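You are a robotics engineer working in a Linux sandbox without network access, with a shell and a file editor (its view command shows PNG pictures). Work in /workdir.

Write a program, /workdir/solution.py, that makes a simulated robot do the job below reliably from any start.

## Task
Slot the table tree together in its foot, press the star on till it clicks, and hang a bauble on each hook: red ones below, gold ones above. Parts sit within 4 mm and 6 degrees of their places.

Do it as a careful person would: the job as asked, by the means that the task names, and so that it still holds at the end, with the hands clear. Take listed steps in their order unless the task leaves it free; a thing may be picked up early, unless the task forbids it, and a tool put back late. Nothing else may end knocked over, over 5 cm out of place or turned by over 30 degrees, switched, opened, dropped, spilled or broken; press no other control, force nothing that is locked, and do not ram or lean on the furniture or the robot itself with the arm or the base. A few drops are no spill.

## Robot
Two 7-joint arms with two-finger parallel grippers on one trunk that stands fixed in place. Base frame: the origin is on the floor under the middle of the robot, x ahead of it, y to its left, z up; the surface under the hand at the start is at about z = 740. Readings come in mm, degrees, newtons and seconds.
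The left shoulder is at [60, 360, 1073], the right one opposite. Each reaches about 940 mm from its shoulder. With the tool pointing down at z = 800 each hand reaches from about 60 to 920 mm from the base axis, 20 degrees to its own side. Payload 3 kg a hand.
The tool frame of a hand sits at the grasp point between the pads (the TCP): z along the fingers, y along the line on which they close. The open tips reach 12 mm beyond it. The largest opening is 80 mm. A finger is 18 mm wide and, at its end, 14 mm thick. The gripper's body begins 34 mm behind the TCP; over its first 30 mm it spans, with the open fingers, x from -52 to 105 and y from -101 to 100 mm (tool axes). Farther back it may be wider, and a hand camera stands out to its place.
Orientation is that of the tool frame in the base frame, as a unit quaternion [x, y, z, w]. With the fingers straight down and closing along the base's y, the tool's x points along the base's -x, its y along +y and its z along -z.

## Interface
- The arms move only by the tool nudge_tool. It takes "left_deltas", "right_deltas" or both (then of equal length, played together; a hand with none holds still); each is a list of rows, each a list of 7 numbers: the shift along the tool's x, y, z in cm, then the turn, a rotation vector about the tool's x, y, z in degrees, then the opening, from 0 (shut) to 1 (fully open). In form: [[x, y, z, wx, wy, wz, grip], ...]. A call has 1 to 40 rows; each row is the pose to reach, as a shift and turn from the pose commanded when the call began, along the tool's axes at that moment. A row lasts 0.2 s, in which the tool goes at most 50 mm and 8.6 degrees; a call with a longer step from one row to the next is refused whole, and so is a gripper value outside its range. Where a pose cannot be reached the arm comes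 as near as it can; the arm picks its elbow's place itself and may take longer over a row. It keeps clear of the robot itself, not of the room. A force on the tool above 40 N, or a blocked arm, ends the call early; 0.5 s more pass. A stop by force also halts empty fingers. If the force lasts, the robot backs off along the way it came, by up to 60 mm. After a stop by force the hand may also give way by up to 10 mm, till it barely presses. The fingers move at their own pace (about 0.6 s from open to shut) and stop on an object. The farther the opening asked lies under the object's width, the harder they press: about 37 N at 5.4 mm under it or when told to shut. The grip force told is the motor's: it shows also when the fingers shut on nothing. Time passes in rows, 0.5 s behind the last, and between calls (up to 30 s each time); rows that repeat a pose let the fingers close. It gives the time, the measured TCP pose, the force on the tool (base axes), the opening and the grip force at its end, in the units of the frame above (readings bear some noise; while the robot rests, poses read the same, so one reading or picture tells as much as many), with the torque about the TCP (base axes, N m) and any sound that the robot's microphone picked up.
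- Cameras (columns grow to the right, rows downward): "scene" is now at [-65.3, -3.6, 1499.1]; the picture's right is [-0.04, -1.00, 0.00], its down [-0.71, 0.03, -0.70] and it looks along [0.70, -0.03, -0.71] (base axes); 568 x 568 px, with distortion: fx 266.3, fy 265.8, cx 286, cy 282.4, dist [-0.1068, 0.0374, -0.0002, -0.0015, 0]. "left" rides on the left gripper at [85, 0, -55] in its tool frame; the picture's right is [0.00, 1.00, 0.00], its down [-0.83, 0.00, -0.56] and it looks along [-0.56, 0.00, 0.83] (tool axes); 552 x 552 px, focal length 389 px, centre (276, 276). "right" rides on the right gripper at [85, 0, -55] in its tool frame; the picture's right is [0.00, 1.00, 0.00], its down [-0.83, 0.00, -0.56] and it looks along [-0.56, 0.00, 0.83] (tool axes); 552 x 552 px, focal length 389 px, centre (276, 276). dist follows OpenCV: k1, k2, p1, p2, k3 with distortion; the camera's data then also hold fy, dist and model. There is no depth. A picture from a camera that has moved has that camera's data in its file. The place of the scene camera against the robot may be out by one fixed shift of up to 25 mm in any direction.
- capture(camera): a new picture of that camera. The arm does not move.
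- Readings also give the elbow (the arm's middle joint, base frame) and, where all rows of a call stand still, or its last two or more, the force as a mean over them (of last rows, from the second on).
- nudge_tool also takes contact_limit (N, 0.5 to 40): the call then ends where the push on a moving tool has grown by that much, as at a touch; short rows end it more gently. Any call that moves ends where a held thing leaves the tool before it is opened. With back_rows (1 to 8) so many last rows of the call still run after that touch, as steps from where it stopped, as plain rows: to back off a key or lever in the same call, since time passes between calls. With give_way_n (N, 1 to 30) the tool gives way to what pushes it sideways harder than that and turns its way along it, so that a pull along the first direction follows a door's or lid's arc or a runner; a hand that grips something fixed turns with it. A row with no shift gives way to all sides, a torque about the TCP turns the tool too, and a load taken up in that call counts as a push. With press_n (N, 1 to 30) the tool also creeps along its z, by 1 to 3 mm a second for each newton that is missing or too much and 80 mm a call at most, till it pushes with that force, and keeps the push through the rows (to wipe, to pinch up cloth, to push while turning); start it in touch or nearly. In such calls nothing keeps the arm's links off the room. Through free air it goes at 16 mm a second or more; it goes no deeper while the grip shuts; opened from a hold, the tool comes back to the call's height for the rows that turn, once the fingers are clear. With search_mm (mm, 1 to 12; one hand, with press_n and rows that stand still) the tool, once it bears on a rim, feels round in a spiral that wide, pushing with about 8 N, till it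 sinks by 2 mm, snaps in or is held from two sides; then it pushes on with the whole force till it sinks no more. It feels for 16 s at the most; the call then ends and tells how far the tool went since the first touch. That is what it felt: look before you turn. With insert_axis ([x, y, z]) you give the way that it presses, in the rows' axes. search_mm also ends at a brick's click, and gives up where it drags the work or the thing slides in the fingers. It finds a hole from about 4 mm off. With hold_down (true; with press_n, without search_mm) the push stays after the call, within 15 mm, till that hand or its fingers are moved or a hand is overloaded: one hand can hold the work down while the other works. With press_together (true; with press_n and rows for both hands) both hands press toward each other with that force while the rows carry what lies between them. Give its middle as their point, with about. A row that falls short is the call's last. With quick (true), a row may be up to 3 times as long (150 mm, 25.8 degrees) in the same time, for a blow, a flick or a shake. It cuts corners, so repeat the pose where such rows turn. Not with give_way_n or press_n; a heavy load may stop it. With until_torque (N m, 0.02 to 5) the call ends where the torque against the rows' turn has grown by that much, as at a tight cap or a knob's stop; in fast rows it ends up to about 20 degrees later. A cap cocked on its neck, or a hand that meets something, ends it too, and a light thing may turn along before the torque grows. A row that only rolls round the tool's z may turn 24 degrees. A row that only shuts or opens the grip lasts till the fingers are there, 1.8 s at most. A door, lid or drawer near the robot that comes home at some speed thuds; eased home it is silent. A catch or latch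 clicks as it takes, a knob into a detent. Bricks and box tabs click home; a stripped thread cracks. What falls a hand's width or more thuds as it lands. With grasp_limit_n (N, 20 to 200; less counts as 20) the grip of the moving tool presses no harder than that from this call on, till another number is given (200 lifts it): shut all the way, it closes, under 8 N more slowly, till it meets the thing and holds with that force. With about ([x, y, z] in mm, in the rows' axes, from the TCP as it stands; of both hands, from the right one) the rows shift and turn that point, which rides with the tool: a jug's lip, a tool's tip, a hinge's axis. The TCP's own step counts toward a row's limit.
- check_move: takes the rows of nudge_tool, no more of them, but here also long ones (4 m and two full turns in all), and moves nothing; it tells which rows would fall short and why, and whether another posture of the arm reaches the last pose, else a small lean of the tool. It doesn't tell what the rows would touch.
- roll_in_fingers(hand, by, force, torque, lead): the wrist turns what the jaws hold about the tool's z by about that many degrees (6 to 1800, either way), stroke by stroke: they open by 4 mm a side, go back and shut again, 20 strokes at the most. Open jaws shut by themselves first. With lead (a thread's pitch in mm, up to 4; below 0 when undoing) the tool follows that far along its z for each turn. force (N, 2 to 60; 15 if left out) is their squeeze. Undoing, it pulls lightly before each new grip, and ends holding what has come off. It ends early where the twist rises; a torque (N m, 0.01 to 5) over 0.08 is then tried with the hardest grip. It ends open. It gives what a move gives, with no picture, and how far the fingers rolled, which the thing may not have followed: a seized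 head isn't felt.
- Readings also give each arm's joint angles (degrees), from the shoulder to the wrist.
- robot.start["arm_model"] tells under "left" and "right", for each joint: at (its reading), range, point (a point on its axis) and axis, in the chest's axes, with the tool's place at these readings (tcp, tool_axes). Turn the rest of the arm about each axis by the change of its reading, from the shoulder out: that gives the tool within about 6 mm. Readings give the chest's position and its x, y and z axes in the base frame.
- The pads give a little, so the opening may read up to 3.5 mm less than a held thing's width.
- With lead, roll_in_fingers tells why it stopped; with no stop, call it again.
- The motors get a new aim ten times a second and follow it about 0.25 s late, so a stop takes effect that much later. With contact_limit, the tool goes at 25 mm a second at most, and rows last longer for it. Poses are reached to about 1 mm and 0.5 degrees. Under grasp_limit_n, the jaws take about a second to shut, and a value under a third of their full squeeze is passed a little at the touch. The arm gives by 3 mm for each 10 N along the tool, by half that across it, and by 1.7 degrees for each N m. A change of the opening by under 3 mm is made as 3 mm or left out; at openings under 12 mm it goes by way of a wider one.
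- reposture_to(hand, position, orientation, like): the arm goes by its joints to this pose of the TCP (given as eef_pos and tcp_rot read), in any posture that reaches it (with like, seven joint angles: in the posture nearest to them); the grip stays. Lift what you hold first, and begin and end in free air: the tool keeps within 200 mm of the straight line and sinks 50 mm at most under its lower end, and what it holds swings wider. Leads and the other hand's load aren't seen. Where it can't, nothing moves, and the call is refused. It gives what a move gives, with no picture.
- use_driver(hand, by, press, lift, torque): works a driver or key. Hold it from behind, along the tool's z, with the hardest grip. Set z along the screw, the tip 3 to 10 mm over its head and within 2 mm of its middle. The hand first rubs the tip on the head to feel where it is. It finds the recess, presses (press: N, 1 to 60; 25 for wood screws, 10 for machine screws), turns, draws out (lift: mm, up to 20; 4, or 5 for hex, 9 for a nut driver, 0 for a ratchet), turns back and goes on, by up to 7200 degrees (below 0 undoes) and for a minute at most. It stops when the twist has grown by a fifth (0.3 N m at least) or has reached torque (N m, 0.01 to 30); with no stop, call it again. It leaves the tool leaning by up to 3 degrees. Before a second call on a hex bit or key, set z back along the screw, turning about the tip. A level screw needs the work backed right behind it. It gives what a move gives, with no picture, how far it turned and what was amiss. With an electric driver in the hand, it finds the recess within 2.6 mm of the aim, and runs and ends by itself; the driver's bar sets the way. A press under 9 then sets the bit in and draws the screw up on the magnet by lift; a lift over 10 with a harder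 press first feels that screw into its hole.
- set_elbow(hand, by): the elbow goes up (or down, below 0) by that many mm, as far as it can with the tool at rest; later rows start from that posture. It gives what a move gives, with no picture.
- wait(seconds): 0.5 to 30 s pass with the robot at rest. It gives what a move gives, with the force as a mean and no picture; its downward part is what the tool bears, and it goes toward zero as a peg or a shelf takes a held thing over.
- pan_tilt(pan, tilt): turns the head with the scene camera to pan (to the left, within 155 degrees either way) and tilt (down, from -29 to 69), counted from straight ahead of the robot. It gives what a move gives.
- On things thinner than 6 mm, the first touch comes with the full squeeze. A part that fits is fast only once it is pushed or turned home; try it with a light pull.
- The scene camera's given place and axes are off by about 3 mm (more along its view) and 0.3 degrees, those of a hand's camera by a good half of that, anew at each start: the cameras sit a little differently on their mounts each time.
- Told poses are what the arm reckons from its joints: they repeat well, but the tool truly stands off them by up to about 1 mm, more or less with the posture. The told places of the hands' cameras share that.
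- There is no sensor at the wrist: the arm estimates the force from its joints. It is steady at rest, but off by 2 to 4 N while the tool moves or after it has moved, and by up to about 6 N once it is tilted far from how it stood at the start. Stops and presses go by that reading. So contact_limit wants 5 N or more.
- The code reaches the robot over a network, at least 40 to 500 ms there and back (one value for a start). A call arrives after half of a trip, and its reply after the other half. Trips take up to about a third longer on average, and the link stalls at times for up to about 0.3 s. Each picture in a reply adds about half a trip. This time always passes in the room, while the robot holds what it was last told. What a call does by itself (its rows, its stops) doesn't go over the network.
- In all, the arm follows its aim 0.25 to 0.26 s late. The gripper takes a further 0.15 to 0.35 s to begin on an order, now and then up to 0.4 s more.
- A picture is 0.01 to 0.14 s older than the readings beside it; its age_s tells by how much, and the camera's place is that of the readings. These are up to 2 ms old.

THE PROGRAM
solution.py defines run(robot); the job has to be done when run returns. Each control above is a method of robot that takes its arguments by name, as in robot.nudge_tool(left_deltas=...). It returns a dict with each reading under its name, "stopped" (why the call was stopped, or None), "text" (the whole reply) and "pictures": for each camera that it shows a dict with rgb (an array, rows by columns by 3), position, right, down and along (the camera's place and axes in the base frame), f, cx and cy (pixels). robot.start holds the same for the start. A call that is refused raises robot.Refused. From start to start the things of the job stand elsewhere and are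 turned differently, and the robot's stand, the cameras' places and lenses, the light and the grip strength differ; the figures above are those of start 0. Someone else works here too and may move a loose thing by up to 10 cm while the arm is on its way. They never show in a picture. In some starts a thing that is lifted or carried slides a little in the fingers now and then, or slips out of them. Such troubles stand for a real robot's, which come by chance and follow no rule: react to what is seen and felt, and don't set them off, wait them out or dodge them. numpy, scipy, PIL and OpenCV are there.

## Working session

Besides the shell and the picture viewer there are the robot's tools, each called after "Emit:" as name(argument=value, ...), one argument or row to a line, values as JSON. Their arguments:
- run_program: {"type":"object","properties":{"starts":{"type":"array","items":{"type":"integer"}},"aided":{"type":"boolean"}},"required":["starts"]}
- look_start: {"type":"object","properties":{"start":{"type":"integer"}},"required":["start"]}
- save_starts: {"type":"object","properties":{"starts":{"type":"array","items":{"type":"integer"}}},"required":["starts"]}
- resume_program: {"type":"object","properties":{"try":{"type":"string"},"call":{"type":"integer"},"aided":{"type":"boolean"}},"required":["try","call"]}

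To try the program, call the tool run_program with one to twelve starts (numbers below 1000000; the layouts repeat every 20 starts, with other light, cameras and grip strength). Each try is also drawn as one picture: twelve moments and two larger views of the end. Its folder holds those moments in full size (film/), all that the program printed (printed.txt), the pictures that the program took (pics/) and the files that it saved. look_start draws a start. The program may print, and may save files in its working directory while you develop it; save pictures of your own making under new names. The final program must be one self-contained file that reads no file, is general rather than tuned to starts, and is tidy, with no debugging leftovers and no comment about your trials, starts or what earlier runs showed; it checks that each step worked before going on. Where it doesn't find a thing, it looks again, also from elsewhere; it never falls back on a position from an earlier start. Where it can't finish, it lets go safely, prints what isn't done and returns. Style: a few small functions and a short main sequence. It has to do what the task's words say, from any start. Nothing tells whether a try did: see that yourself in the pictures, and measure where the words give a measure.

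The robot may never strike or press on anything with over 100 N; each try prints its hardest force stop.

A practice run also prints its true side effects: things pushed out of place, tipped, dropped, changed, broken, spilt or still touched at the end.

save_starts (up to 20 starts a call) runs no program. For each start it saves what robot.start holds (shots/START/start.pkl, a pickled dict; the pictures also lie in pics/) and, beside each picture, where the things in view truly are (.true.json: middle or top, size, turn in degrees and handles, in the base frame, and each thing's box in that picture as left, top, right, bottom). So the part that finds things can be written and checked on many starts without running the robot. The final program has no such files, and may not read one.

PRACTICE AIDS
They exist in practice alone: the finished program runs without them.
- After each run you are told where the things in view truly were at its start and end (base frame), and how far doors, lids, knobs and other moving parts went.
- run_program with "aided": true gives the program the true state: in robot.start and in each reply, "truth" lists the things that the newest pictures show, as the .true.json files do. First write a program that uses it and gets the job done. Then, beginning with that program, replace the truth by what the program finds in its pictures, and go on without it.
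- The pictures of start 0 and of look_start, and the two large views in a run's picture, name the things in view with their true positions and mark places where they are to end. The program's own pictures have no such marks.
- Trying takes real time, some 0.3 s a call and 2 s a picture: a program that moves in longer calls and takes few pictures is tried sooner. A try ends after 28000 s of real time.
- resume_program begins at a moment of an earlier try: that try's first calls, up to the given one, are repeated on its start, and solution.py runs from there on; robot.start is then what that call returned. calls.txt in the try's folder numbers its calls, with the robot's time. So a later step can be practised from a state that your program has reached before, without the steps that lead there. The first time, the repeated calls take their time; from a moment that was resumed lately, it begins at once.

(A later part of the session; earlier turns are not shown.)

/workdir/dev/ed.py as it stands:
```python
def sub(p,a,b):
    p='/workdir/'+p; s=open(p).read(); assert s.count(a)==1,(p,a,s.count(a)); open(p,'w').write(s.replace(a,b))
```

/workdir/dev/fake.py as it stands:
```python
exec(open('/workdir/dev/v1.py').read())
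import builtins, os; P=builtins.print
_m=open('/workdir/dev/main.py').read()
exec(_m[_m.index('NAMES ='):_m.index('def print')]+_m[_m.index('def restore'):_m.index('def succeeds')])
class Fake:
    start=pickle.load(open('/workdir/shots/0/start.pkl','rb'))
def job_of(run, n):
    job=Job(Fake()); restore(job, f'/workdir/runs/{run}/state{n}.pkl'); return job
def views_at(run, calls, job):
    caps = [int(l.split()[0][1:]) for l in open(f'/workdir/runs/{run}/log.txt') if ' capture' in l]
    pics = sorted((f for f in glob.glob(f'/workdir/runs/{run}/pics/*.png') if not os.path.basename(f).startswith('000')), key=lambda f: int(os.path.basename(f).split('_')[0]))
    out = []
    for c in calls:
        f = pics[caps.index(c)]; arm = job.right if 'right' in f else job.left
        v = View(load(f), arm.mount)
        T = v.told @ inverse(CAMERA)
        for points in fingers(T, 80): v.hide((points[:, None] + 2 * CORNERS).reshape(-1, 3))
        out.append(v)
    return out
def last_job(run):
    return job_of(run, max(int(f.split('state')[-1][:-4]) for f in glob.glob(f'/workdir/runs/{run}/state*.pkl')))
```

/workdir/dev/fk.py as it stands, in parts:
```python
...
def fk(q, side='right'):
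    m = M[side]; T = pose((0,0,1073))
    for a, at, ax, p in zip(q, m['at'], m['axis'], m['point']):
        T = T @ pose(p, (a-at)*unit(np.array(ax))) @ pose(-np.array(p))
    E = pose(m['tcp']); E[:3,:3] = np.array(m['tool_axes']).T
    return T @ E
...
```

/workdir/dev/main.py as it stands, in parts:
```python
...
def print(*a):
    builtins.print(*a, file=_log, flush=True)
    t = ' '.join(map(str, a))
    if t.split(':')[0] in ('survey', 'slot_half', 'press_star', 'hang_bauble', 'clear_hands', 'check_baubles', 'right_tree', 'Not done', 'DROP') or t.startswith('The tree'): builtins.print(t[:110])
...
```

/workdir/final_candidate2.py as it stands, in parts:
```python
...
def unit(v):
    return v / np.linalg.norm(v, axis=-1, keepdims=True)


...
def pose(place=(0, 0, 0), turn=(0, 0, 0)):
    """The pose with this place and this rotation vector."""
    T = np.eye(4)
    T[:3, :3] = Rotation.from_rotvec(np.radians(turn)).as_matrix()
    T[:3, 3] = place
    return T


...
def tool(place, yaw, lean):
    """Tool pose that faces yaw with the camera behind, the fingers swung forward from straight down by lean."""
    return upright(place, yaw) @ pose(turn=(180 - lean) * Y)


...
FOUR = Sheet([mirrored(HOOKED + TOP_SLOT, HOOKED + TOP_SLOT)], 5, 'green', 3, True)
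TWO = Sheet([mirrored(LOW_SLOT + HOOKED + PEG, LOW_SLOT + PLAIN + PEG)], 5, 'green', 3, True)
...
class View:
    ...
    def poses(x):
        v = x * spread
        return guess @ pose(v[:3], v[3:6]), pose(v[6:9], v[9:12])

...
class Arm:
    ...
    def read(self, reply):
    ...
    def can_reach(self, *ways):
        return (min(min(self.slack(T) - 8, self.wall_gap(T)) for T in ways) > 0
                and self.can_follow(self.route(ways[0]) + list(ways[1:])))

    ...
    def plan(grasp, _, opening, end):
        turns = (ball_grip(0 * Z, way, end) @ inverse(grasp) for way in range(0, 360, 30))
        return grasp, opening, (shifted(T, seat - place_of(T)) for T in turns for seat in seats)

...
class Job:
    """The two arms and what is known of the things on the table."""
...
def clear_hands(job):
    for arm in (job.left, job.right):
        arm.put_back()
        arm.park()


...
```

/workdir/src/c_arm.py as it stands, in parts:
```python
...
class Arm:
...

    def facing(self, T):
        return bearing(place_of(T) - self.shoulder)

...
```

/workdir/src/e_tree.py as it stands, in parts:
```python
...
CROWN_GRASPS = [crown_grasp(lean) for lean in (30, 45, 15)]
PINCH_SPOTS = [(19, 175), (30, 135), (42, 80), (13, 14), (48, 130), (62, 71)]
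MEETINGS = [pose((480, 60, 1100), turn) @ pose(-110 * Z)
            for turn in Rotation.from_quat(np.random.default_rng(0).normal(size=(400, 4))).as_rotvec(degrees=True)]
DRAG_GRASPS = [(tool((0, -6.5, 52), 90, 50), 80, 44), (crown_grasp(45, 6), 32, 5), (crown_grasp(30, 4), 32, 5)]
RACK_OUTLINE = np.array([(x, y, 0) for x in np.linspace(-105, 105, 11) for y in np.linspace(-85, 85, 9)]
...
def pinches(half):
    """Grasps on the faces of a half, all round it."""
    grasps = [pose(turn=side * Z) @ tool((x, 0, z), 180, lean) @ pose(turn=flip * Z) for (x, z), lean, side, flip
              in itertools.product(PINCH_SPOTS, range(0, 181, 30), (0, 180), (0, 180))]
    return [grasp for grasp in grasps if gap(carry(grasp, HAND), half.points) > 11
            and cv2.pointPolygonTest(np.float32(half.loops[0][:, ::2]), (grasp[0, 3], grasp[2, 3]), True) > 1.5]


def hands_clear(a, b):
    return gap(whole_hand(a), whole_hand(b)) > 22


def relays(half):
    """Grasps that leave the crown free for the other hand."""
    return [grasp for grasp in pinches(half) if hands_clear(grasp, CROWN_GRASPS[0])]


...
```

```bash
cd /workdir; for s in 26 ; do echo "=== $s"; sed -n '/^DROP/,$p' runs/068_start$s/log.txt | grep -v "capture\|fit[0-9]" | sed 's/F=[^]]*]//' | cut -c1-260 | head -90; done
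```

```text
=== 26
DROP: slot_half call 104 from [822.8 185.7 860.4]
  #105 t=139.1 l 3  p=[799.4, 176.6, 1086.7]  w=14.1 q=[45, 30, -35, 90, 2, 39, 31] heard: thud
  #106 GRIP left w=0.0 t=140.9 p=[799.4, 176.5, 1086.7]
  #106 t=140.9 l 4  p=[799.4, 176.5, 1086.7]  w=0.0 q=[45, 30, -35, 90, 2, 39, 31] 
slot_half: the held thing left the tool
  #108 t=144.4 l 4  p=[799.4, 176.5, 1086.7]  w=34.1 q=[45, 30, -35, 90, 2, 39, 31] 
  #109 t=145.6 l 3  p=[784.8, 172.8, 1112.3]  w=34.1 q=[47, 26, -37, 92, 0, 41, 33] 
  #111 t=149.4 l 15  p=[369.5, 429.4, 1048.8]  w=34.1 q=[26, -60, -39, 164, -38, 63, 17] 
  #113 t=153.1 l 14  p=[488.9, 19.4, 1079.3]  w=34.1 q=[66, 0, -27, 118, 0, 63, 18] 
  #114 elbow left 154.0 [66, 0, -27, 118, 0, 63, 18] None
  #115 elbow left 155.0 [66, 0, -27, 118, 0, 63, 18] None
  #116 reposture left 157.2 [65.6, -0.2, -27.2, 117.4, -0.2, 62.9, 18.3] None
  #118 t=160.8 l 14  p=[368.2, 430.1, 1049.0]  w=34.1 q=[25, -60, -38, 164, -37, 63, 16] 
  #120 t=165.6 l 16  p=[668.6, 113.5, 978.9]  w=80.1 q=[56, 29, -40, 100, 22, 58, -13] 
  fit_halves 0.94 four [709.1 -24.5 746.3] yaw -154.9 tilt [ 0.1 -0.1]
  spot_anyhow 0.81 [663.9  24.3 764.9] yaw 75.0 tilt [-95.1   0. ]
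  #123 t=169.6 l 9  p=[509.2, 184.9, 1045.0]  w=80.1 q=[63, -15, -41, 136, -9, 52, -30] 
  #126 t=172.7 l 11  p=[437.7, 60.0, 1045.8]  w=80.1 q=[62, -12, -22, 135, -8, 53, 43] 
  fit_halves 0.97 four [708.9 -24.8 746.3] yaw -154.9 tilt [ 0.3 -0.1]
  fit_halves 0.92 four [709.1 -24.  746.7] yaw -154.9 tilt [0.1 0. ]
  spot_anyhow 0.77 [663.9  22.6 762.4] yaw 74.0 tilt [-95.9   4.7]
  #130 t=180.9 l 17  p=[625.8, 38.6, 821.7]  w=60.1 q=[48, 42, -22, 98, 26, 50, -24] 
  #132 t=182.3 l 3  p=[622.4, 38.0, 797.5]  w=60.1 q=[49, 44, -22, 100, 32, 46, -9] 
  #133 t=184.8 l 9 {'contact_limit': 10} p=[618.6, 35.6, 762.4]  w=60.1 q=[49, 48, -22, 99, 35, 43, -10] 
  #134 GRIP left w=43.1 t=187.0 p=[618.6, 35.6, 762.4]
  #134 t=187.0 l 4  p=[618.6, 35.6, 762.4]  w=43.1 q=[49, 48, -22, 99, 35, 43, -10] 
  #135 t=188.6 l 5  p=[618.6, 36.6, 787.6]  w=43.1 q=[50, 44, -23, 100, 33, 44, -9] 
  #136 t=190.4 l 6  p=[586.8, 3.5, 922.0]  w=43.1 q=[58, 29, -28, 104, 25, 55, 1] 
  #138 t=197.0 l 27  p=[371.0, 430.0, 1049.5]  w=43.1 q=[27, -60, -40, 163, -39, 64, 17] 
  #142 t=203.6 l 28  p=[501.8, 59.7, 1160.1]  w=43.1 q=[88, -30, -61, 151, -29, -12, 10] 
  #143 t=208.0 r 16  p=[407.3, -80.0, 1089.9]  w=32.1 q=[106, -86, -82, 171, 10, -27, -68] 
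  slip left [-0. -0.  0.] [0.  0.9 0. ]
  #145 t=209.7 r 4  p=[402.4, -76.3, 1092.1]  w=32.1 q=[109, -83, -81, 172, 9, -33, -65] 
slot_half: the right hand fell short by 60 mm, 27 degrees
  #147 t=212.8 r 4  p=[402.5, -76.8, 1092.1]  w=35.2 q=[109, -83, -81, 172, 9, -32, -65] 
  #148 t=213.8 r 2  p=[390.8, -104.3, 1093.7]  w=35.2 q=[104, -95, -73, 174, 36, -32, -89] 
  #150 t=217.7 r 15  p=[369.7, -309.9, 1050.4]  w=35.2 q=[-6, -51, 16, 166, 14, 54, -1] 
  #152 t=221.7 l 16  p=[370.1, 429.6, 1048.1]  w=43.1 q=[28, -61, -41, 164, -39, 64, 17] 
  #154 t=226.1 l 18  p=[492.4, 19.7, 1079.2]  w=43.1 q=[60, 0, -22, 117, 0, 63, 18] 
  #155 elbow left 227.0 [60, 0, -22, 117, 0, 63, 18] None
  #156 elbow left 227.9 [60, 0, -22, 117, 0, 63, 18] None
  #157 reposture left 230.0 [60.2, -0.1, -21.9, 117.2, -0.2, 63.1, 18.6] None
  #159 t=234.4 l 18  p=[371.1, 430.4, 1047.3]  w=43.1 q=[26, -60, -39, 164, -38, 63, 16] 
  #161 t=237.3 r 11  p=[489.6, -19.8, 1079.0]  w=35.2 q=[-1, 0, 39, 117, 0, 63, 18] 
  #162 elbow right 238.2 [-1, 0, 39, 117, 0, 63, 18] None
  #163 elbow right 239.2 [-1, 0, 39, 117, 0, 63, 18] None
  #164 reposture right 240.6 [-0.9, -0.2, 39.3, 117.3, 0.0, 63.1, 18.2] None
  #166 t=243.5 r 11  p=[369.0, -309.8, 1047.9]  w=35.2 q=[-5, -51, 15, 167, 14, 54, -1] 
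  #170 t=250.6 l 28  p=[502.2, 59.0, 1160.2]  w=43.1 q=[90, -31, -62, 151, -25, -14, 6] 
  #171 t=254.6 r 16  p=[407.9, -80.5, 1089.7]  w=32.1 q=[67, -35, -40, 161, 120, 40, -134] 
  slip left [ 0. -0. -0.] [-0.  -0.1 -0. ]
  #173 t=257.6 r 4  p=[358.9, -44.2, 1113.7]  w=32.1 q=[9, -46, 45, 158, 163, 20, -116] 
  #174 t=263.7 r 27 {'contact_limit': 10} p=[450.6, 43.0, 1084.0]  w=32.1 q=[-31, -44, 79, 140, 164, 30, -107] 
  #175 GRIP right w=5.1 t=265.5 p=[450.9, 42.5, 1083.9]
  #175 t=265.5 r 4  p=[450.9, 42.5, 1083.9]  w=5.1 q=[-31, -43, 79, 140, 164, 30, -106] 
  #176 t=267.3 l 4  p=[501.6, 59.2, 1160.2]  w=67.1 q=[89, -30, -61, 151, -25, -14, 6] 
  #177 t=269.9 l 9  p=[433.3, 153.3, 1216.7]  w=67.1 q=[65, -58, -44, 162, -29, 7, 5] 
  #179 t=272.8 l 11  p=[368.3, 429.8, 1048.4]  w=67.1 q=[24, -59, -38, 164, -36, 62, 15] 
  #181 t=276.9 r 13  p=[370.5, -310.7, 1050.7]  w=5.1 q=[-17, -55, 28, 166, 26, 58, -11] 
  #183 check left hand would fall short: row 13, 14, 15, 16, 17, 18, 19, 20, 21 (row 13: joint 5 at its end (1 is at the shoulder); short by 18.0 mm and 5.0 degrees; another posture of the arm reaches the last pos
  #185 check left hand would fall short: row 16, 17, 18, 19, 20, 21 (row 16: joint 4, 7 at its end (1 is at the shoulder); short by 4.0 mm and 0.0 degrees; another posture of the arm reaches the last pose)
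  #187 check left hand would fall short: row 12, 13, 14, 15, 16, 17, 18, 19, 20, 21, 22, 23 (row 12: joint 5 at its end (1 is at the shoulder); short by 8.0 mm and 2.0 degrees; another posture of the arm reaches t
  #189 check left hand would fall short: row 15, 16, 17, 18, 19, 20, 21, 22, 23 (row 15: joint 5, 7 at its end (1 is at the shoulder); short by 17.0 mm and 7.0 degrees; another posture of the arm reaches the last 
  #191 check left hand would fall short: row 19, 20, 21 (row 19: joint 1, 4, 5, 7 at its end (1 is at the shoulder); short by 27.0 mm and 0.0 degrees; another posture of the arm reaches the last pose)
  #193 check left hand would fall short: row 21, 22 (row 21: the arm would meet the robot's body; short by 17.0 mm and 8.0 degrees; another posture of the arm reaches the last pose)
  #195 check left hand would fall short: row 17, 18, 19, 20 (row 17: the arm would meet the robot's body; short by 26.0 mm and 1.0 degrees; another posture of the arm reaches the last pose)
  #197 check left hand would fall short: row 20, 21 (row 20: the arm would meet the robot's body; short by 7.0 mm and 3.0 degrees; another posture of the arm reaches the last pose)
  #199 check left hand would fall short: row 13, 14, 15, 16, 17, 18, 19, 20, 21, 22, 23, 24 (row 13: joint 2, 5 at its end (1 is at the shoulder); short by 19.0 mm and 8.0 degrees; another posture of the arm reach
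slot_half: the hands do not meet
  #202 check left hand would fall short: row 13, 14, 15, 16, 17, 18, 19, 20, 21 (row 13: joint 5 at its end (1 is at the shoulder); short by 18.0 mm and 5.0 degrees; another posture of the arm reaches the last pos
  #204 check left hand would fall short: row 16, 17, 18, 19, 20, 21 (row 16: joint 4, 7 at its end (1 is at the shoulder); short by 4.0 mm and 0.0 degrees; another posture of the arm reaches the last pose)
  #206 check left hand would fall short: row 12, 13, 14, 15, 16, 17, 18, 19, 20, 21, 22, 23 (row 12: joint 5 at its end (1 is at the shoulder); short by 8.0 mm and 2.0 degrees; another posture of the arm reaches t
  #208 check left hand would fall short: row 15, 16, 17, 18, 19, 20, 21, 22, 23 (row 15: joint 5, 7 at its end (1 is at the shoulder); short by 17.0 mm and 7.0 degrees; another posture of the arm reaches the last 
  #210 check left hand would fall short: row 19, 20, 21 (row 19: joint 1, 4, 5, 7 at its end (1 is at the shoulder); short by 27.0 mm and 0.0 degrees; another posture of the arm reaches the last pose)
  #212 check left hand would fall short: row 21, 22 (row 21: the arm would meet the robot's body; short by 17.0 mm and 8.0 degrees; another posture of the arm reaches the last pose)
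  #214 check left hand would fall short: row 17, 18, 19, 20 (row 17: the arm would meet the robot's body; short by 26.0 mm and 1.0 degrees; another posture of the arm reaches the last pose)
  #216 check left hand would fall short: row 20, 21 (row 20: the arm would meet the robot's body; short by 7.0 mm and 3.0 degrees; another posture of the arm reaches the last pose)
  #218 check left hand would fall short: row 13, 14, 15, 16, 17, 18, 19, 20, 21, 22, 23, 24 (row 13: joint 2, 5 at its end (1 is at the shoulder); short by 19.0 mm and 8.0 degrees; another posture of the arm reach
slot_half: the hands do not meet
== clear_hands [] call 218 t 280.9
  #221 t=291.6 r 27  p=[568.1, 64.0, 893.1]  w=5.1 q=[0, 43, 47, 99, -37, 55, 22] 
  #222 t=296.4 r 21 {'contact_limit': 6} p=[570.6, 63.2, 854.2]  w=5.1 q=[2, 46, 44, 99, -39, 51, 23] 
  #223 t=298.2 r 4  p=[570.6, 63.3, 853.1]  w=20.9 q=[2, 46, 44, 99, -40, 52, 23] 
  #224 t=299.4 r 3  p=[570.5, 62.5, 897.4]  w=20.9 q=[0, 42, 46, 99, -36, 55, 22] 
  #226 t=303.6 r 17  p=[370.1, -310.9, 1048.0]  w=20.9 q=[-20, -56, 30, 166, 29, 58, -14] 
Not done: slot the two-hook half in, press the star on, hang a red bauble on the far side, hang a gold bauble on the far side, hang a red bauble on the left side, hang a gold bauble on the left side, hang a red bauble on the near side, hang a gold bauble on th
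```

```bash
cd /workdir; for s in 28 38 ; do echo "=== $s"; sed -n '/^DROP/,$p' runs/068_start$s/log.txt | grep -v "capture\|fit[0-9]\|elbow\|reposture" | sed 's/F=[^]]*]//; s/hand would fall short: row [0-9, ]*//; s/(1 is at the shoulder)//; s/another posture.*/+/' | cut -c1-150 | head -52; done
```

```text
=== 28
DROP: slot_half call 103 from [834.8 144.9 904. ]
  #104 t=146.7 l 3  p=[819.6, 135.8, 1109.3]  w=13.9 q=[48, 43, -42, 68, 5, 58, 52] 
  #105 GRIP left w=0.0 t=148.3 p=[819.6, 135.7, 1109.2]
  #105 t=148.3 l 4  p=[819.6, 135.7, 1109.2]  w=0.0 q=[48, 43, -42, 68, 5, 58, 52] 
slot_half: the held thing left the tool
  #107 t=151.8 l 4  p=[819.6, 135.8, 1109.2]  w=34.0 q=[48, 43, -42, 68, 5, 58, 52] 
  #108 t=152.8 l 2  p=[807.2, 126.9, 1134.9]  w=34.0 q=[50, 41, -43, 68, 3, 61, 52] 
  #110 t=157.0 l 17  p=[370.4, 430.2, 1052.0]  w=34.0 q=[35, -66, -45, 162, -46, 70, 23] 
  #112 t=160.6 l 14  p=[489.4, 19.4, 1079.9]  w=34.0 q=[84, 0, -46, 118, 0, 63, 19] 
  #117 t=169.7 l 14  p=[371.6, 430.2, 1049.9]  w=34.0 q=[34, -66, -45, 163, -45, 69, 23] 
  #119 t=175.0 l 17  p=[689.3, 98.0, 978.0]  w=79.6 q=[156, -45, -119, 91, -42, 68, 23] 
  fit_halves 0.98 four [714.  -29.1 747.4] yaw -128.4 tilt [ 2.8 -0.1]
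  spot_anyhow 0.61 [842.5 140.6 761.4] yaw -142.5 tilt [-90.6  -0. ]
  #123 t=180.1 l 8  p=[765.6, 185.6, 1045.1]  w=79.6 q=[153, -49, -118, 75, -42, 77, -14] 
  #127 t=185.3 l 11  p=[717.1, 53.0, 1044.9]  w=79.6 q=[163, -53, -112, 75, -51, 81, 57] 
  fit_halves 0.99 four [714.4 -29.8 746.7] yaw -128.4 tilt [2.6 0. ]
  fit_halves 0.93 four [714.2 -29.9 746.5] yaw -128.5 tilt [ 2.6 -0.1]
  spot_anyhow 0.64 [845.4 140.8 758.6] yaw -143.0 tilt [-90.   0.]
  #130 check left (row 16: joint 1, 2 at its end ; short by 33.0 mm and 0.0 degrees; +
  #131 check left (row 4: joint 1 at its end ; short by 4.0 mm and 7.0 degrees; +
  #132 check left (row 4: joint 1 at its end ; short by 4.0 mm and 6.0 degrees; +
slot_half: the hands do not get at the half
  #134 t=196.2 l 4  p=[717.0, 52.7, 1044.9]  w=79.6 q=[163, -53, -112, 75, -51, 81, 57] 
  #135 t=197.2 l 2  p=[715.6, 53.0, 1074.2]  w=79.6 q=[164, -52, -109, 72, -52, 85, 56] 
  #137 t=201.2 l 16  p=[369.1, 428.6, 1049.7]  w=79.6 q=[49, -82, -53, 161, -58, 85, 34] 
  #139 t=205.6 l 14  p=[490.2, 20.0, 1078.9]  w=79.6 q=[134, -31, -85, 116, -34, 71, 42] 
  #144 t=216.5 l 14  p=[369.3, 430.0, 1049.3]  w=79.6 q=[12, -53, -27, 165, -24, 56, 6] 
  #146 t=220.8 l 17  p=[688.1, 97.5, 977.7]  w=79.6 q=[38, 29, -18, 94, 10, 58, -6] 
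  fit_halves 0.98 four [714.  -29.4 747.5] yaw -128.4 tilt [ 2.8 -0.1]
  spot_anyhow 0.61 [844.2 140.7 760. ] yaw -142.9 tilt [-90.1   0. ]
  #149 t=224.7 l 8  p=[767.3, 184.8, 1044.6]  w=79.6 q=[24, 34, -14, 76, 11, 69, -39] 
  #152 t=227.9 l 11  p=[718.6, 50.8, 1045.5]  w=79.6 q=[43, 34, -23, 77, 12, 68, 28] 
  fit_halves 0.98 four [714.3 -29.8 746.5] yaw -128.4 tilt [2.6 0.1]
  fit_halves 0.93 four [714.2 -30.2 746.2] yaw -128.5 tilt [ 2.6 -0.1]
  spot_anyhow 0.65 [845.4 140.6 758.6] yaw -143.0 tilt [-90.   0.]
  #156 t=237.7 l 19  p=[848.0, 120.1, 824.7]  w=59.5 q=[19, 59, -2, 74, 27, 20, -38] 
  #158 t=239.2 l 3  p=[862.0, 118.3, 801.9]  w=59.5 q=[10, 67, 8, 61, 23, 32, -59] 
  #159 t=241.4 l 8 {'contact_limit': 10} p=[872.8, 104.3, 771.6]  w=59.5 q=[12, 76, 7, 48, 22, 35, -56] 
  #160 GRIP left w=42.8 t=243.3 p=[872.7, 104.2, 771.7]
  #160 t=243.3 l 4  p=[872.7, 104.2, 771.7]  w=42.8 q=[12, 76, 7, 48, 22, 35, -56] 
  #161 t=245.1 l 5  p=[872.8, 104.2, 797.6]  w=42.8 q=[12, 71, 7, 53, 22, 34, -56] 
  #162 t=246.9 l 6  p=[840.8, 72.7, 931.3]  w=42.8 q=[16, 51, 4, 71, 23, 36, -52] 
  #164 t=253.8 l 28  p=[369.7, 428.7, 1049.8]  w=42.8 q=[-8, -49, -6, 166, -3, 53, -11] 
  #183 check left (row 18: joint 5 at its end ; short by 18.0 mm and 7.0 degrees; no clear posture reaches the last pose from here; it does w
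  #194 check left (row 22: joint 4, 7 at its end ; short by 69.0 mm and 0.0 degrees; no clear posture reaches the last pose from here; it does with th
  #200 check left (row 30: joint 7 at its end ; short by 1.0 mm and 23.0 degrees; +
slot_half: the hands do not meet
  #224 check left (row 18: joint 5 at its end ; short by 18.0 mm and 7.0 degrees; no clear posture reaches the last pose from here; it does w
  #235 check left (row 22: joint 4, 7 at its end ; short by 69.0 mm and 0.0 degrees; no clear posture reaches the last pose from here; it does with th
  #241 check left (row 30: joint 7 at its end ; short by 1.0 mm and 23.0 degrees; +
slot_half: the hands do not meet
== clear_hands [] call 245 t 261.6
=== 38
DROP: slot_half call 80 from [662.6 112.2 970.6]
  #81 t=110.9 l 3  p=[656.6, 103.2, 1176.5]  w=14.1 q=[19, 6, 8, 102, -18, 57, 42] 
  #82 GRIP left w=0.0 t=112.7 p=[656.6, 103.1, 1176.4]
  #82 t=112.7 l 4  p=[656.6, 103.1, 1176.4]  w=0.0 q=[19, 6, 8, 102, -18, 57, 42] 
slot_half: the held thing left the tool
  #84 t=116.4 l 4  p=[656.6, 103.1, 1176.4]  w=33.9 q=[19, 6, 8, 102, -18, 57, 42] 
  #85 t=117.7 l 3  p=[644.6, 101.1, 1203.8]  w=33.9 q=[19, 4, 8, 100, -18, 60, 42] 
  #87 t=121.3 l 14  p=[371.0, 429.7, 1049.9]  w=33.9 q=[4, -51, -18, 166, -15, 54, -1] 
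  #89 t=125.0 l 14  p=[489.8, 20.1, 1078.8]  w=33.9 q=[31, 0, 8, 118, 0, 63, 18] 
  #94 t=131.8 l 14  p=[370.1, 429.7, 1050.4]  w=33.9 q=[4, -51, -18, 166, -15, 54, -1] 
  #96 t=136.4 l 15  p=[655.5, 130.1, 980.2]  w=80.0 q=[25, 20, -4, 105, 1, 54, -1] 
  fit_halves 0.70 two [830.7 188.8 745. ] yaw -134.1 tilt [ 2.5 -0.1]
  spot_anyhow 0.35 [572.2   8.9 861. ] yaw -138.5 tilt [-132.7   -2.6]
  spot_anyhow 0.34 [583.8  80.3 924.3] yaw -148.9 tilt [-130.9   -2.7]
  #99 t=141.5 l 10  p=[532.7, 110.9, 1045.7]  w=80.0 q=[25, -2, 2, 126, 3, 53, -38] 
  #102 t=144.8 l 11  p=[449.0, -4.6, 1046.3]  w=80.0 q=[31, -2, 13, 126, -2, 54, 37] 
  fit_halves 0.40 two [829.2 190.  745.9] yaw -134.8 tilt [0.9 0.1]
  fit_halves 0.00 two [830.6 189.3 746.5] yaw -134.2 tilt [0. 0.]
  spot_anyhow 0.83 [ 661.5 -117.9  745.8] yaw 81.2 tilt [-76.1   7.3]
  #104 check left (row 27: joint 7 at its end ; short by 2.0 mm and 63.0 degrees; +
  #106 t=152.2 l 14  p=[371.0, 430.3, 1047.5]  w=80.0 q=[7, -51, -22, 166, -18, 54, 1] 
  #109 t=160.3 r 34  p=[619.2, -100.3, 821.2]  w=60.2 q=[29, 35, -3, 106, -6, 45, -120] 
  #111 t=161.8 r 3  p=[615.9, -102.7, 796.7]  w=60.2 q=[28, 36, -2, 109, -11, 39, -137] 
  #112 t=164.3 r 9 {'contact_limit': 10} p=[615.3, -108.7, 761.8]  w=60.2 q=[27, 40, -2, 108, -11, 36, -136] 
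  #113 GRIP right w=42.9 t=166.2 p=[615.4, -108.7, 761.9]
  #113 t=166.2 r 4  p=[615.4, -108.7, 761.9]  w=42.9 q=[27, 40, -2, 108, -11, 36, -136] 
  #114 t=167.8 r 5  p=[615.8, -108.4, 790.8]  w=42.9 q=[27, 37, -1, 109, -11, 38, -136] 
  #115 t=169.7 r 6  p=[583.5, -139.9, 921.4]  w=42.9 q=[24, 16, 1, 120, -10, 48, -139] 
  #117 t=177.8 r 36  p=[369.2, -310.8, 1048.7]  w=42.9 q=[0, -51, 11, 167, 9, 53, 2] 
slot_half: the hands do not meet
slot_half: the hands do not meet
slot_half: the hands do not meet
== clear_hands [] call 119 t 181.3
  #122 t=190.0 r 30  p=[616.4, -109.5, 802.4]  w=42.9 q=[18, 36, 8, 110, -19, 40, -131] 
  #123 t=195.0 r 22 {'contact_limit': 6} p=[615.8, -108.6, 762.4]  w=42.9 q=[18, 41, 7, 108, -20, 38, -131] 
  #124 t=196.9 r 4  p=[615.3, -108.5, 760.4]  w=58.9 q=[18, 41, 7, 108, -21, 37, -130] 
  #125 t=198.1 r 3  p=[615.5, -101.7, 805.3]  w=58.9 q=[18, 36, 9, 109, -20, 41, -131] 
  #127 t=205.1 r 31  p=[370.6, -309.9, 1049.6]  w=58.9 q=[-3, -51, 14, 166, 12, 54, 0] 
Not done: stand the four-hook half in the foot, slot the two-hook half in, press the star on, hang a red bauble on the far side, hang a gold bauble on
```

```bash
cd /workdir; cp -r src src_bak6; cat dev/fk.py; cat dev/v1.py; cat build.py; cat dev/ed.py
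```

```text
import pickle, numpy as np, sys
sys.path.insert(0,'/workdir')
exec(open('/workdir/src/a_geometry.py').read())
S = pickle.load(open('/workdir/shots/0/start.pkl','rb'))
M = S['arm_model']
if __name__=='__main__':
    import pprint; pprint.pprint(M['right'], width=200); print([k for k in S if 'chest' in k], M.keys())
def fk(q, side='right'):
    m = M[side]; T = pose((0,0,1073))
    for a, at, ax, p in zip(q, m['at'], m['axis'], m['point']):
        T = T @ pose(p, (a-at)*unit(np.array(ax))) @ pose(-np.array(p))
    E = pose(m['tcp']); E[:3,:3] = np.array(m['tool_axes']).T
    return T @ E
def dev(a, b):
    a, b = np.array(a,float), np.array(b,float)
    P = np.array([place_of(fk(a+(b-a)*s)) for s in np.linspace(0,1,41)])
    u = P[-1]-P[0]; t = np.clip((P-P[0])@u/(u@u+1e-9),0,1)
    return np.linalg.norm(P-P[0]-t[:,None]*u,axis=1).max().round(), (min(P[0,2],P[-1,2])-P[:,2].min()).round()
exec(open('/workdir/dev/off.py').read())
import pickle, time
_quiet[0] = 1
def views_of(run, nums, side='right'):
    st = pickle.load(open(sorted(glob.glob(f'/workdir/runs/{run}/state*.pkl'), key=lambda f: len(f))[-1], 'rb'))
    return [View(load(f'/workdir/runs/{run}/pics/{n:03d}_{side}.png'), st['mounts'][side == 'right']) for n in nums]
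def crop(views, shapes, T, r=40, n=130):
    out = []
    for v in views:
        c = v.project(place_of(T)); k = n / (2 * r * v.scale(place_of(T)))
        M = np.float32([[k, 0, n / 2 - k * c[0]], [0, k, n / 2 - k * c[1]]])
        im = cv2.warpAffine(np.ascontiguousarray(v.rgb[..., ::-1]), M, (n, n), flags=cv2.INTER_CUBIC)
        for sh, l in shapes:
            for p in v.project(carry(T @ l, list(sh.edges(carry(inverse(T @ l), place_of(v.pose))))[0])).reshape(-1, 2):
                q = (M @ np.append(p, 1)).round().astype(int)
                if 0 <= min(q) and max(q) < n: im[q[1], q[0]] = (255, 255, 0)
        out.append(im)
    return np.hstack(out)
def sheet_of(tiles, cols, name='tmp.png'):
    tiles = tiles + [tiles[0] * 0] * (-len(tiles) % cols)
    cv2.imwrite('/workdir/pics/' + name, np.vstack([np.hstack(tiles[i:i + cols]) for i in range(0, len(tiles), cols)]))
import sys,glob
src='\n\n\n'.join(open(f).read().strip('\n') for f in sorted(glob.glob('/workdir/src/*.py')))+'\n'
for f in sys.argv[1:]: src+='\n'+open(f).read()
open('/workdir/solution.py','w').write(src.rstrip()+'\n')
def sub(p,a,b):
    p='/workdir/'+p; s=open(p).read(); assert s.count(a)==1,(p,a,s.count(a)); open(p,'w').write(s.replace(a,b))
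```

```bash
cd /workdir; cat > /tmp/t1.py <<'EOT'
exec(open('/workdir/dev/fk.py').read().replace("if __name__=='__main__'","if 0"))
np.set_printoptions(precision=0, suppress=True)
def approx(T, shoulder):
    wrist = T[..., :3, 3] - 207 * T[..., :3, 2]
    forearm = unit(wrist - shoulder - 320 * Z)
    sixth = unit(np.cross(forearm, T[..., :3, 2]))
    level = unit(np.cross(Z, forearm))
    q5 = np.degrees(np.arccos(np.sum(sixth * level, -1)))
    q6 = np.degrees(np.arccos(np.sum(forearm * T[..., :3, 2], -1)))
    q7 = np.degrees(np.arctan2(np.sum(sixth * T[..., :3, 0], -1), np.sum(sixth * T[..., :3, 1], -1)))
    return np.array([q5, q6, q7, np.linalg.norm(wrist - shoulder)])
for side, qs in (('right', [[0,0,0,115,0,65,10],[-31, -44, 79, 140, 164, 30, -107],[27, 40, -2, 108, -11, 36, -136],[0,-20,0,140,60,80,-45],[0,-20,0,140,-60,110,60],[0,-20,20,150,90,50,-180]]), ('left', [[88, -30, -61, 151, -29, -12, 10],[65, -58, -44, 162, -29, 7, 5]])):
    for q in qs:
        T = fk(q, side); print(q, approx(T, np.array([60, -360 if side=='right' else 360, 1073])))
EOT
python /tmp/t1.py; grep -h -B3 -A12 "slip right\|slip left" runs/068_start20/log.txt runs/068_start22/log.txt runs/068_start37/log.txt | grep "GRIP\|contact_limit': 10\|slip" | sed 's/F=[^]]*]//' | cut -c1-160
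```

```text
[0, 0, 0, 115, 0, 65, 10] [  0.  81.  10. 599.]
[-31, -44, 79, 140, 164, 30, -107] [ 167.   23. -174.  365.]
[27, 40, -2, 108, -11, 36, -136] [   9.   60. -139.  634.]
[0, -20, 0, 140, 60, 80, -45] [ 58.  87. -37. 455.]
[0, -20, 0, 140, -60, 110, 60] [ 65. 111.  51. 435.]
[0, -20, 20, 150, 90, 50, -180] [  73.   53. -168.  385.]
[88, -30, -61, 151, -29, -12, 10] [ 70.  27.  67. 406.]
[65, -58, -44, 162, -29, 7, 5] [ 71.  40.  72. 358.]
  fit6 note_slip green n=1 share=0.97 [592.   31.5 970.8] yaw 150.1 tilt [  0.2 -15.1]
  slip left [ 0.  0. -0.] [-0.  -0.1 -0. ]
  fit10 note_slip green n=1 share=0.97 [594.7  31.3 970.6] yaw 150.2 tilt [  0.  -14.9]
  slip left [0. 0. 0.] [-0. -0. -0.]
  fit6 note_slip green n=1 share=0.97 [570.   77.6 970.4] yaw 149.5 tilt [ -0.1 -15. ]
  slip left [0. 0. 0.] [-0. -0.  0.]
  fit10 note_slip green n=1 share=0.94 [571.5  76.4 968.6] yaw 150.6 tilt [ -0.5 -14.9]
  slip left [0. 0. 0.] [0.  0.1 0. ]
  fit7 note_slip green n=1 share=0.96 [583.9  49.9 969.5] yaw 150.4 tilt [ -0.2 -14.7]
  slip left [0. 0. 0.] [ 0.  -0.1  0. ]
  fit10 note_slip green n=1 share=0.96 [585.   48.8 969.7] yaw 150.2 tilt [ -0.1 -14.4]
  slip left [ 0. -0.  0.] [ 0. -0.  0.]
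```

```bash
cd /workdir; cat > /tmp/e.py <<'EOT'
exec(open('/workdir/dev/ed.py').read())
sub('src/c_arm.py', '''    def facing(self, T):''', '''    def strain(self, poses):
        """For each of these tool poses, roughly how near the elbow and the wrist's joints come to their ends."""
        def angle(a, b):
            return np.degrees(np.arccos(np.clip(np.sum(a * b, axis=1), -1, 1)))

        x, y, z, place = poses[:, :3].transpose(2, 0, 1)
        wrist = place - 207 * z - self.shoulder
        forearm = unit(wrist - 400 * Z)
        hinge = unit(np.cross(forearm, z))
        shares = ((np.linalg.norm(wrist, axis=1) - 520) / 160, angle(hinge, unit(np.cross(Z, forearm))) / 110,
                  (angle(forearm, z) - 80) / 55, angle(hinge, unit(y - x)) / 130)
        return np.sum(np.power(shares, 4), axis=0)

    def facing(self, T):''')
sub('src/e_tree.py', '''MEETINGS = [pose((480, 60, 1100), turn) @ pose(-110 * Z)
            for turn in Rotation.from_quat(np.random.default_rng(0).normal(size=(400, 4))).as_rotvec(degrees=True)]
''', '''MEETINGS = np.array([pose((540, 70, 1070) + 25 * draw[4:], Rotation.from_quat(draw[:4]).as_rotvec(degrees=True))
                     for draw in np.random.default_rng(0).normal(size=(3000, 7))]) @ pose(-110 * Z)
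STEP_BACK = pose(-130 * Z)
''')
sub('src/e_tree.py', '''def relays(half):
    """Grasps that leave the crown free for the other hand."""
    return [grasp for grasp in pinches(half) if hands_clear(grasp, CROWN_GRASPS[0])]
''', '''def meetings(giver, own, taker, grasps):
    """Poses at which a half held in its own grasp can pass to one of these, each with that grasp: the easiest first."""
    def strain(arm, grasp):
        return np.maximum(arm.strain(MEETINGS @ grasp), arm.strain(MEETINGS @ grasp @ STEP_BACK))

    given, plans = strain(giver, own), []
    for grasp in grasps:
        total = given + strain(taker, grasp)
        easiest = [k for k in np.argsort(total)[:60] if total[k] < STRAIN_LIMIT]
        if easiest and hands_clear(own, grasp):
            plans += [(total[k], MEETINGS[k], grasp) for k in easiest]
    return [plan for plan in sorted(plans, key=lambda plan: plan[0])]
''')
EOT
python /tmp/e.py; cat > /tmp/t2.py <<'EOT'
exec(open('/workdir/dev/fake.py').read())
STRAIN_LIMIT = 50
job = job_of('068_start38', 119)
L, R = job.left, job.right
import time
for half in (FOUR, TWO):
    t=time.time()
    ps = pinches(half); P(len(ps))
    for name, gs in (('pinch', ps), ('edge', [tool(48*Z, side, lean) @ pose(-5*Z) for side in (90,-90) for lean in (-120,-105,-90,-75,-60,60,75,90,105,120)])):
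        out = []
        for g in gs:
            m = meetings(R, g, L, CROWN_GRASPS)
            out.append(round(m[0][0],1) if m else -1)
        P(name, 'R->L', sorted(out) if name=='pinch' else out)
    P(time.time()-t)
EOT
cat dev/off.py; python /tmp/t2.py
```

```text
# offline helpers
import sys,glob,json; sys.path.insert(0,'/workdir/dev')
from geo import load
from lay import layout
exec(''.join(open(f).read() for f in sorted(glob.glob('/workdir/src/*.py'))))
exec(open('/workdir/dev/log.py').read())
import os; os.chdir('/workdir/pics')
42
pinch R->L [-1, -1, -1, -1, -1, -1, -1, -1, -1, -1, -1, -1, -1, -1, -1, np.float64(0.2), np.float64(0.2), np.float64(0.3), np.float64(0.3), np.float64(0.4), np.float64(0.4), np.float64(0.5), np.float64(0.5), np.float64(0.5), np.float64(0.5), np.float64(0.6), np.float64(0.7), np.float64(0.7), np.float64(0.8), np.float64(0.8), np.float64(0.9), np.float64(0.9), np.float64(0.9), np.float64(0.9), np.float64(0.9), np.float64(1.0), np.float64(1.1), np.float64(1.1), np.float64(1.1), np.float64(1.2), np.float64(1.6), np.float64(1.7)]
edge R->L [np.float64(1.0), np.float64(0.9), -1, -1, -1, np.float64(0.3), np.float64(0.3), np.float64(0.5), np.float64(0.6), np.float64(0.6), np.float64(0.7), np.float64(0.8), -1, -1, -1, np.float64(0.2), np.float64(0.1), np.float64(0.1), np.float64(0.2), np.float64(0.2)]
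1.2381584644317627
42
pinch R->L [-1, -1, -1, -1, -1, -1, -1, -1, -1, -1, -1, -1, -1, -1, -1, -1, np.float64(0.2), np.float64(0.2), np.float64(0.3), np.float64(0.3), np.float64(0.4), np.float64(0.4), np.float64(0.5), np.float64(0.5), np.float64(0.6), np.float64(0.7), np.float64(0.7), np.float64(0.7), np.float64(0.7), np.float64(0.8), np.float64(0.8), np.float64(0.9), np.float64(0.9), np.float64(0.9), np.float64(0.9), np.float64(0.9), np.float64(1.1), np.float64(1.1), np.float64(1.1), np.float64(1.2), np.float64(1.6), np.float64(1.7)]
edge R->L [np.float64(1.0), np.float64(0.9), -1, -1, -1, np.float64(0.3), np.float64(0.3), np.float64(0.5), np.float64(0.6), np.float64(0.6), np.float64(0.7), np.float64(0.8), -1, -1, -1, np.float64(0.2), np.float64(0.1), np.float64(0.1), np.float64(0.2), np.float64(0.2)]
1.2334423065185547
```

```bash
cd /workdir; cat > /tmp/e.py <<'EOT'
exec(open('/workdir/dev/ed.py').read())
sub('src/e_tree.py', '''MEETINGS = np.array([pose((540, 70, 1070) + 25 * draw[4:], Rotation.from_quat(draw[:4]).as_rotvec(degrees=True))
                     for draw in np.random.default_rng(0).normal(size=(3000, 7))]) @ pose(-110 * Z)
STEP_BACK = pose(-130 * Z)
''', '''MEETINGS = np.array([pose((520 + 30 * x, 70 + 30 * y, 1090), Rotation.from_quat(turn).as_rotvec(degrees=True))
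                     for x, y, *turn in np.random.default_rng(0).normal(size=(3000, 6))]) @ pose(-110 * Z)
STEP_BACK, STRAIN_LIMIT = pose(-130 * Z), 5
''')
EOT
python /tmp/e.py; cat > /tmp/mt.py <<'EOT'
def _run(robot):
    job = Job(robot); L, R = job.left, job.right
    clear_hands(job)
    def test(giver, own, taker, grasps):
        ms = meetings(giver, own, taker, grasps); n0 = robot.n
        for k, (s, T, grasp) in enumerate(ms[:100]):
            slants = np.array([T @ grasp @ pose(turn=turn * X) @ STEP_BACK for turn in (30, -30)])
            slant = slants[taker.strain(slants).argmin()]
            if giver.can_reach(T @ own, T @ own @ STEP_BACK) and taker.can_reach(slant, T @ grasp @ STEP_BACK, T @ grasp):
                return f'{ms[0][0]:.1f}>{s:.1f}#{k}/{robot.n-n0}'
        return f'{ms[0][0]:.1f}FAIL/{robot.n-n0}' if ms else '-'
    ps = pinches(TWO)
    es = [tool(48*Z, side, lean) @ pose(-5*Z) for side in (90,-90) for lean in (-120,-90,-60,60,90,120)]
    builtins.print('R>L pinch', *[test(R, g, L, CROWN_GRASPS) for g in ps])
    builtins.print('R>L edge', *[test(R, g, L, CROWN_GRASPS) for g in es])
    rel = [g for g in ps if (m := meetings(R, g, L, CROWN_GRASPS)) and m[0][0] < 0.8]
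    builtins.print(len(rel))
    builtins.print('L>R pinch', *[test(L, g, R, rel) for g in ps])
    builtins.print('L>R edge', *[test(L, g, R, rel) for g in es])
    builtins.print('L>R crown', *[test(L, g @ pose(turn=t*Y), R, rel) for g in CROWN_GRASPS for t in (-20,0,20)])
EOT
python build.py dev/log.py dev/main.py /tmp/mt.py
```

```text
(no output)
```

Emit:
run_program(
  starts=[38],
  aided=true,
)

```text
start 38: the program ran to its end; ended at 220 s after 1317 calls; force stops 0; side effects: none; picture: runs/069_start38/film.png
truly, at the start (base frame, mm): tree foot middle [677.0, 27.0, 750.0], turned -146.0 degrees; four-hook tree half middle [910.0, 83.0, 844.0], turned -115.0 degrees; two-hook tree half middle [846.0, 136.0, 850.0], turned -115.0 degrees; hanging bauble middle [516.0, -99.0, 776.0], turned -145.0 degrees; hanging bauble middle [502.0, -182.0, 776.0], turned -145.0 degrees; hanging bauble middle [467.0, -133.0, 776.0], turned -145.0 degrees; hanging bauble middle [551.0, -147.0, 776.0], turned -145.0 degrees; hanging bauble middle [418.0, -168.0, 776.0], turned -145.0 degrees; hanging bauble middle [453.0, -217.0, 776.0], turned -145.0 degrees; tree star middle [537.0, -231.0, 785.0], turned 125.0 degrees; bauble board middle [502.0, -182.0, 751.0], turned -145.0 degrees; tree board middle [880.0, 115.0, 748.0], turned -115.0 degrees
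truly, at the end (base frame, mm): tree foot middle [677.0, 27.0, 750.0], turned -146.0 degrees; four-hook tree half middle [910.0, 83.0, 844.0], turned -115.0 degrees; two-hook tree half middle [846.0, 136.0, 850.0], turned -115.0 degrees; hanging bauble middle [516.0, -99.0, 776.0], turned -145.0 degrees; hanging bauble middle [502.0, -182.0, 776.0], turned -145.0 degrees; hanging bauble middle [467.0, -133.0, 776.0], turned -145.0 degrees; hanging bauble middle [551.0, -147.0, 776.0], turned -145.0 degrees; hanging bauble middle [418.0, -168.0, 776.0], turned -145.0 degrees; hanging bauble middle [453.0, -217.0, 776.0], turned -145.0 degrees; tree star middle [537.0, -231.0, 785.0], turned 125.0 degrees; bauble board middle [502.0, -182.0, 751.0], turned -145.0 degrees
R>L pinch - - - - - - - - - 0.5>1.3#15/3 0.7>1.0#3/2 1.0>1.1#3/2 0.6>1.0#7/2 0.6>0.8#3/2 0.4>1.0#20/2 1.0>1.0#3/2 0.7>0.7#0/2 1.0>1.1#2/2 1.6>1.6#0/2 0.1>0.3#13/2 0.6>1.0#38/22 0.9>1.1#6/2 1.6>1.6#0/2 0.3>0.3#2/2 0.7>1.0#23/2 1.1>1.2#4/2 0.9>1.4#41/2 0.4>0.7#6/2 0.9>1.3#16/8 0.9>1.3#16/6 0.4>0.6#5/2 - - - - - - 0.2>0.2#0/2 - 0.1>0.2#10/2 0.6>1.1#30/20 0.9>1.2#33/6
R>L edge 1.0>1.0#1/2 - - 0.3>0.5#10/22 0.4>0.6#6/14 0.7>0.7#2/2 0.7>0.9#6/10 - - 0.1>0.1#0/2 0.1>0.1#0/2 0.2>0.4#13/2
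15
L>R pinch 0.1>0.2#5/7 0.3>0.3#2/4 0.9>0.9#0/2 0.3>0.3#0/2 0.1>0.2#1/3 0.2>0.4#14/16 0.6>1.1#49/51 0.6>1.3#50/53 0.8>1.3#54/60 0.6>1.1#51/54 0.6>1.2#36/40 0.3>0.5#8/12 0.7>1.4#86/92 0.6>1.1#53/62 0.6>1.1#35/39 0.3>0.5#4/6 0.5FAIL/104 0.2>0.3#2/4 0.3>1.0#48/50 0.7>0.9#23/25 1.1>1.4#59/62 0.3>0.5#12/14 0.1>0.1#0/2 0.3>0.8#33/35 1.0>1.0#3/5 0.1>0.2#1/3 0.1>0.2#3/5 0.3>0.4#7/9 0.6>1.0#11/13 0.1>0.1#0/2 0.3>0.4#6/8 0.1>0.3#13/15 0.2>0.2#0/2 0.3>0.7#36/38 0.1>0.1#0/2 0.3>0.5#9/11 0.3>0.5#19/21 0.3>0.3#1/3 0.4>0.6#5/7 0.6>0.8#9/11 0.4>1.3#49/52 0.8>1.1#8/10
L>R edge 0.4>0.4#0/2 - 0.6>1.1#5/7 - 0.7>0.8#2/6 0.7>0.8#2/5 0.2>0.4#9/11 - 0.8>1.2#10/12 - 0.3>0.5#8/10 0.4>0.4#1/3
L>R crown 0.1>0.2#4/6 0.1>0.2#5/7 0.2>0.3#11/13 0.1>0.1#0/2 0.1>0.2#6/8 0.1>0.2#6/8 0.1>0.2#4/6 0.2>0.2#9/11 0.2>0.4#17/19
```

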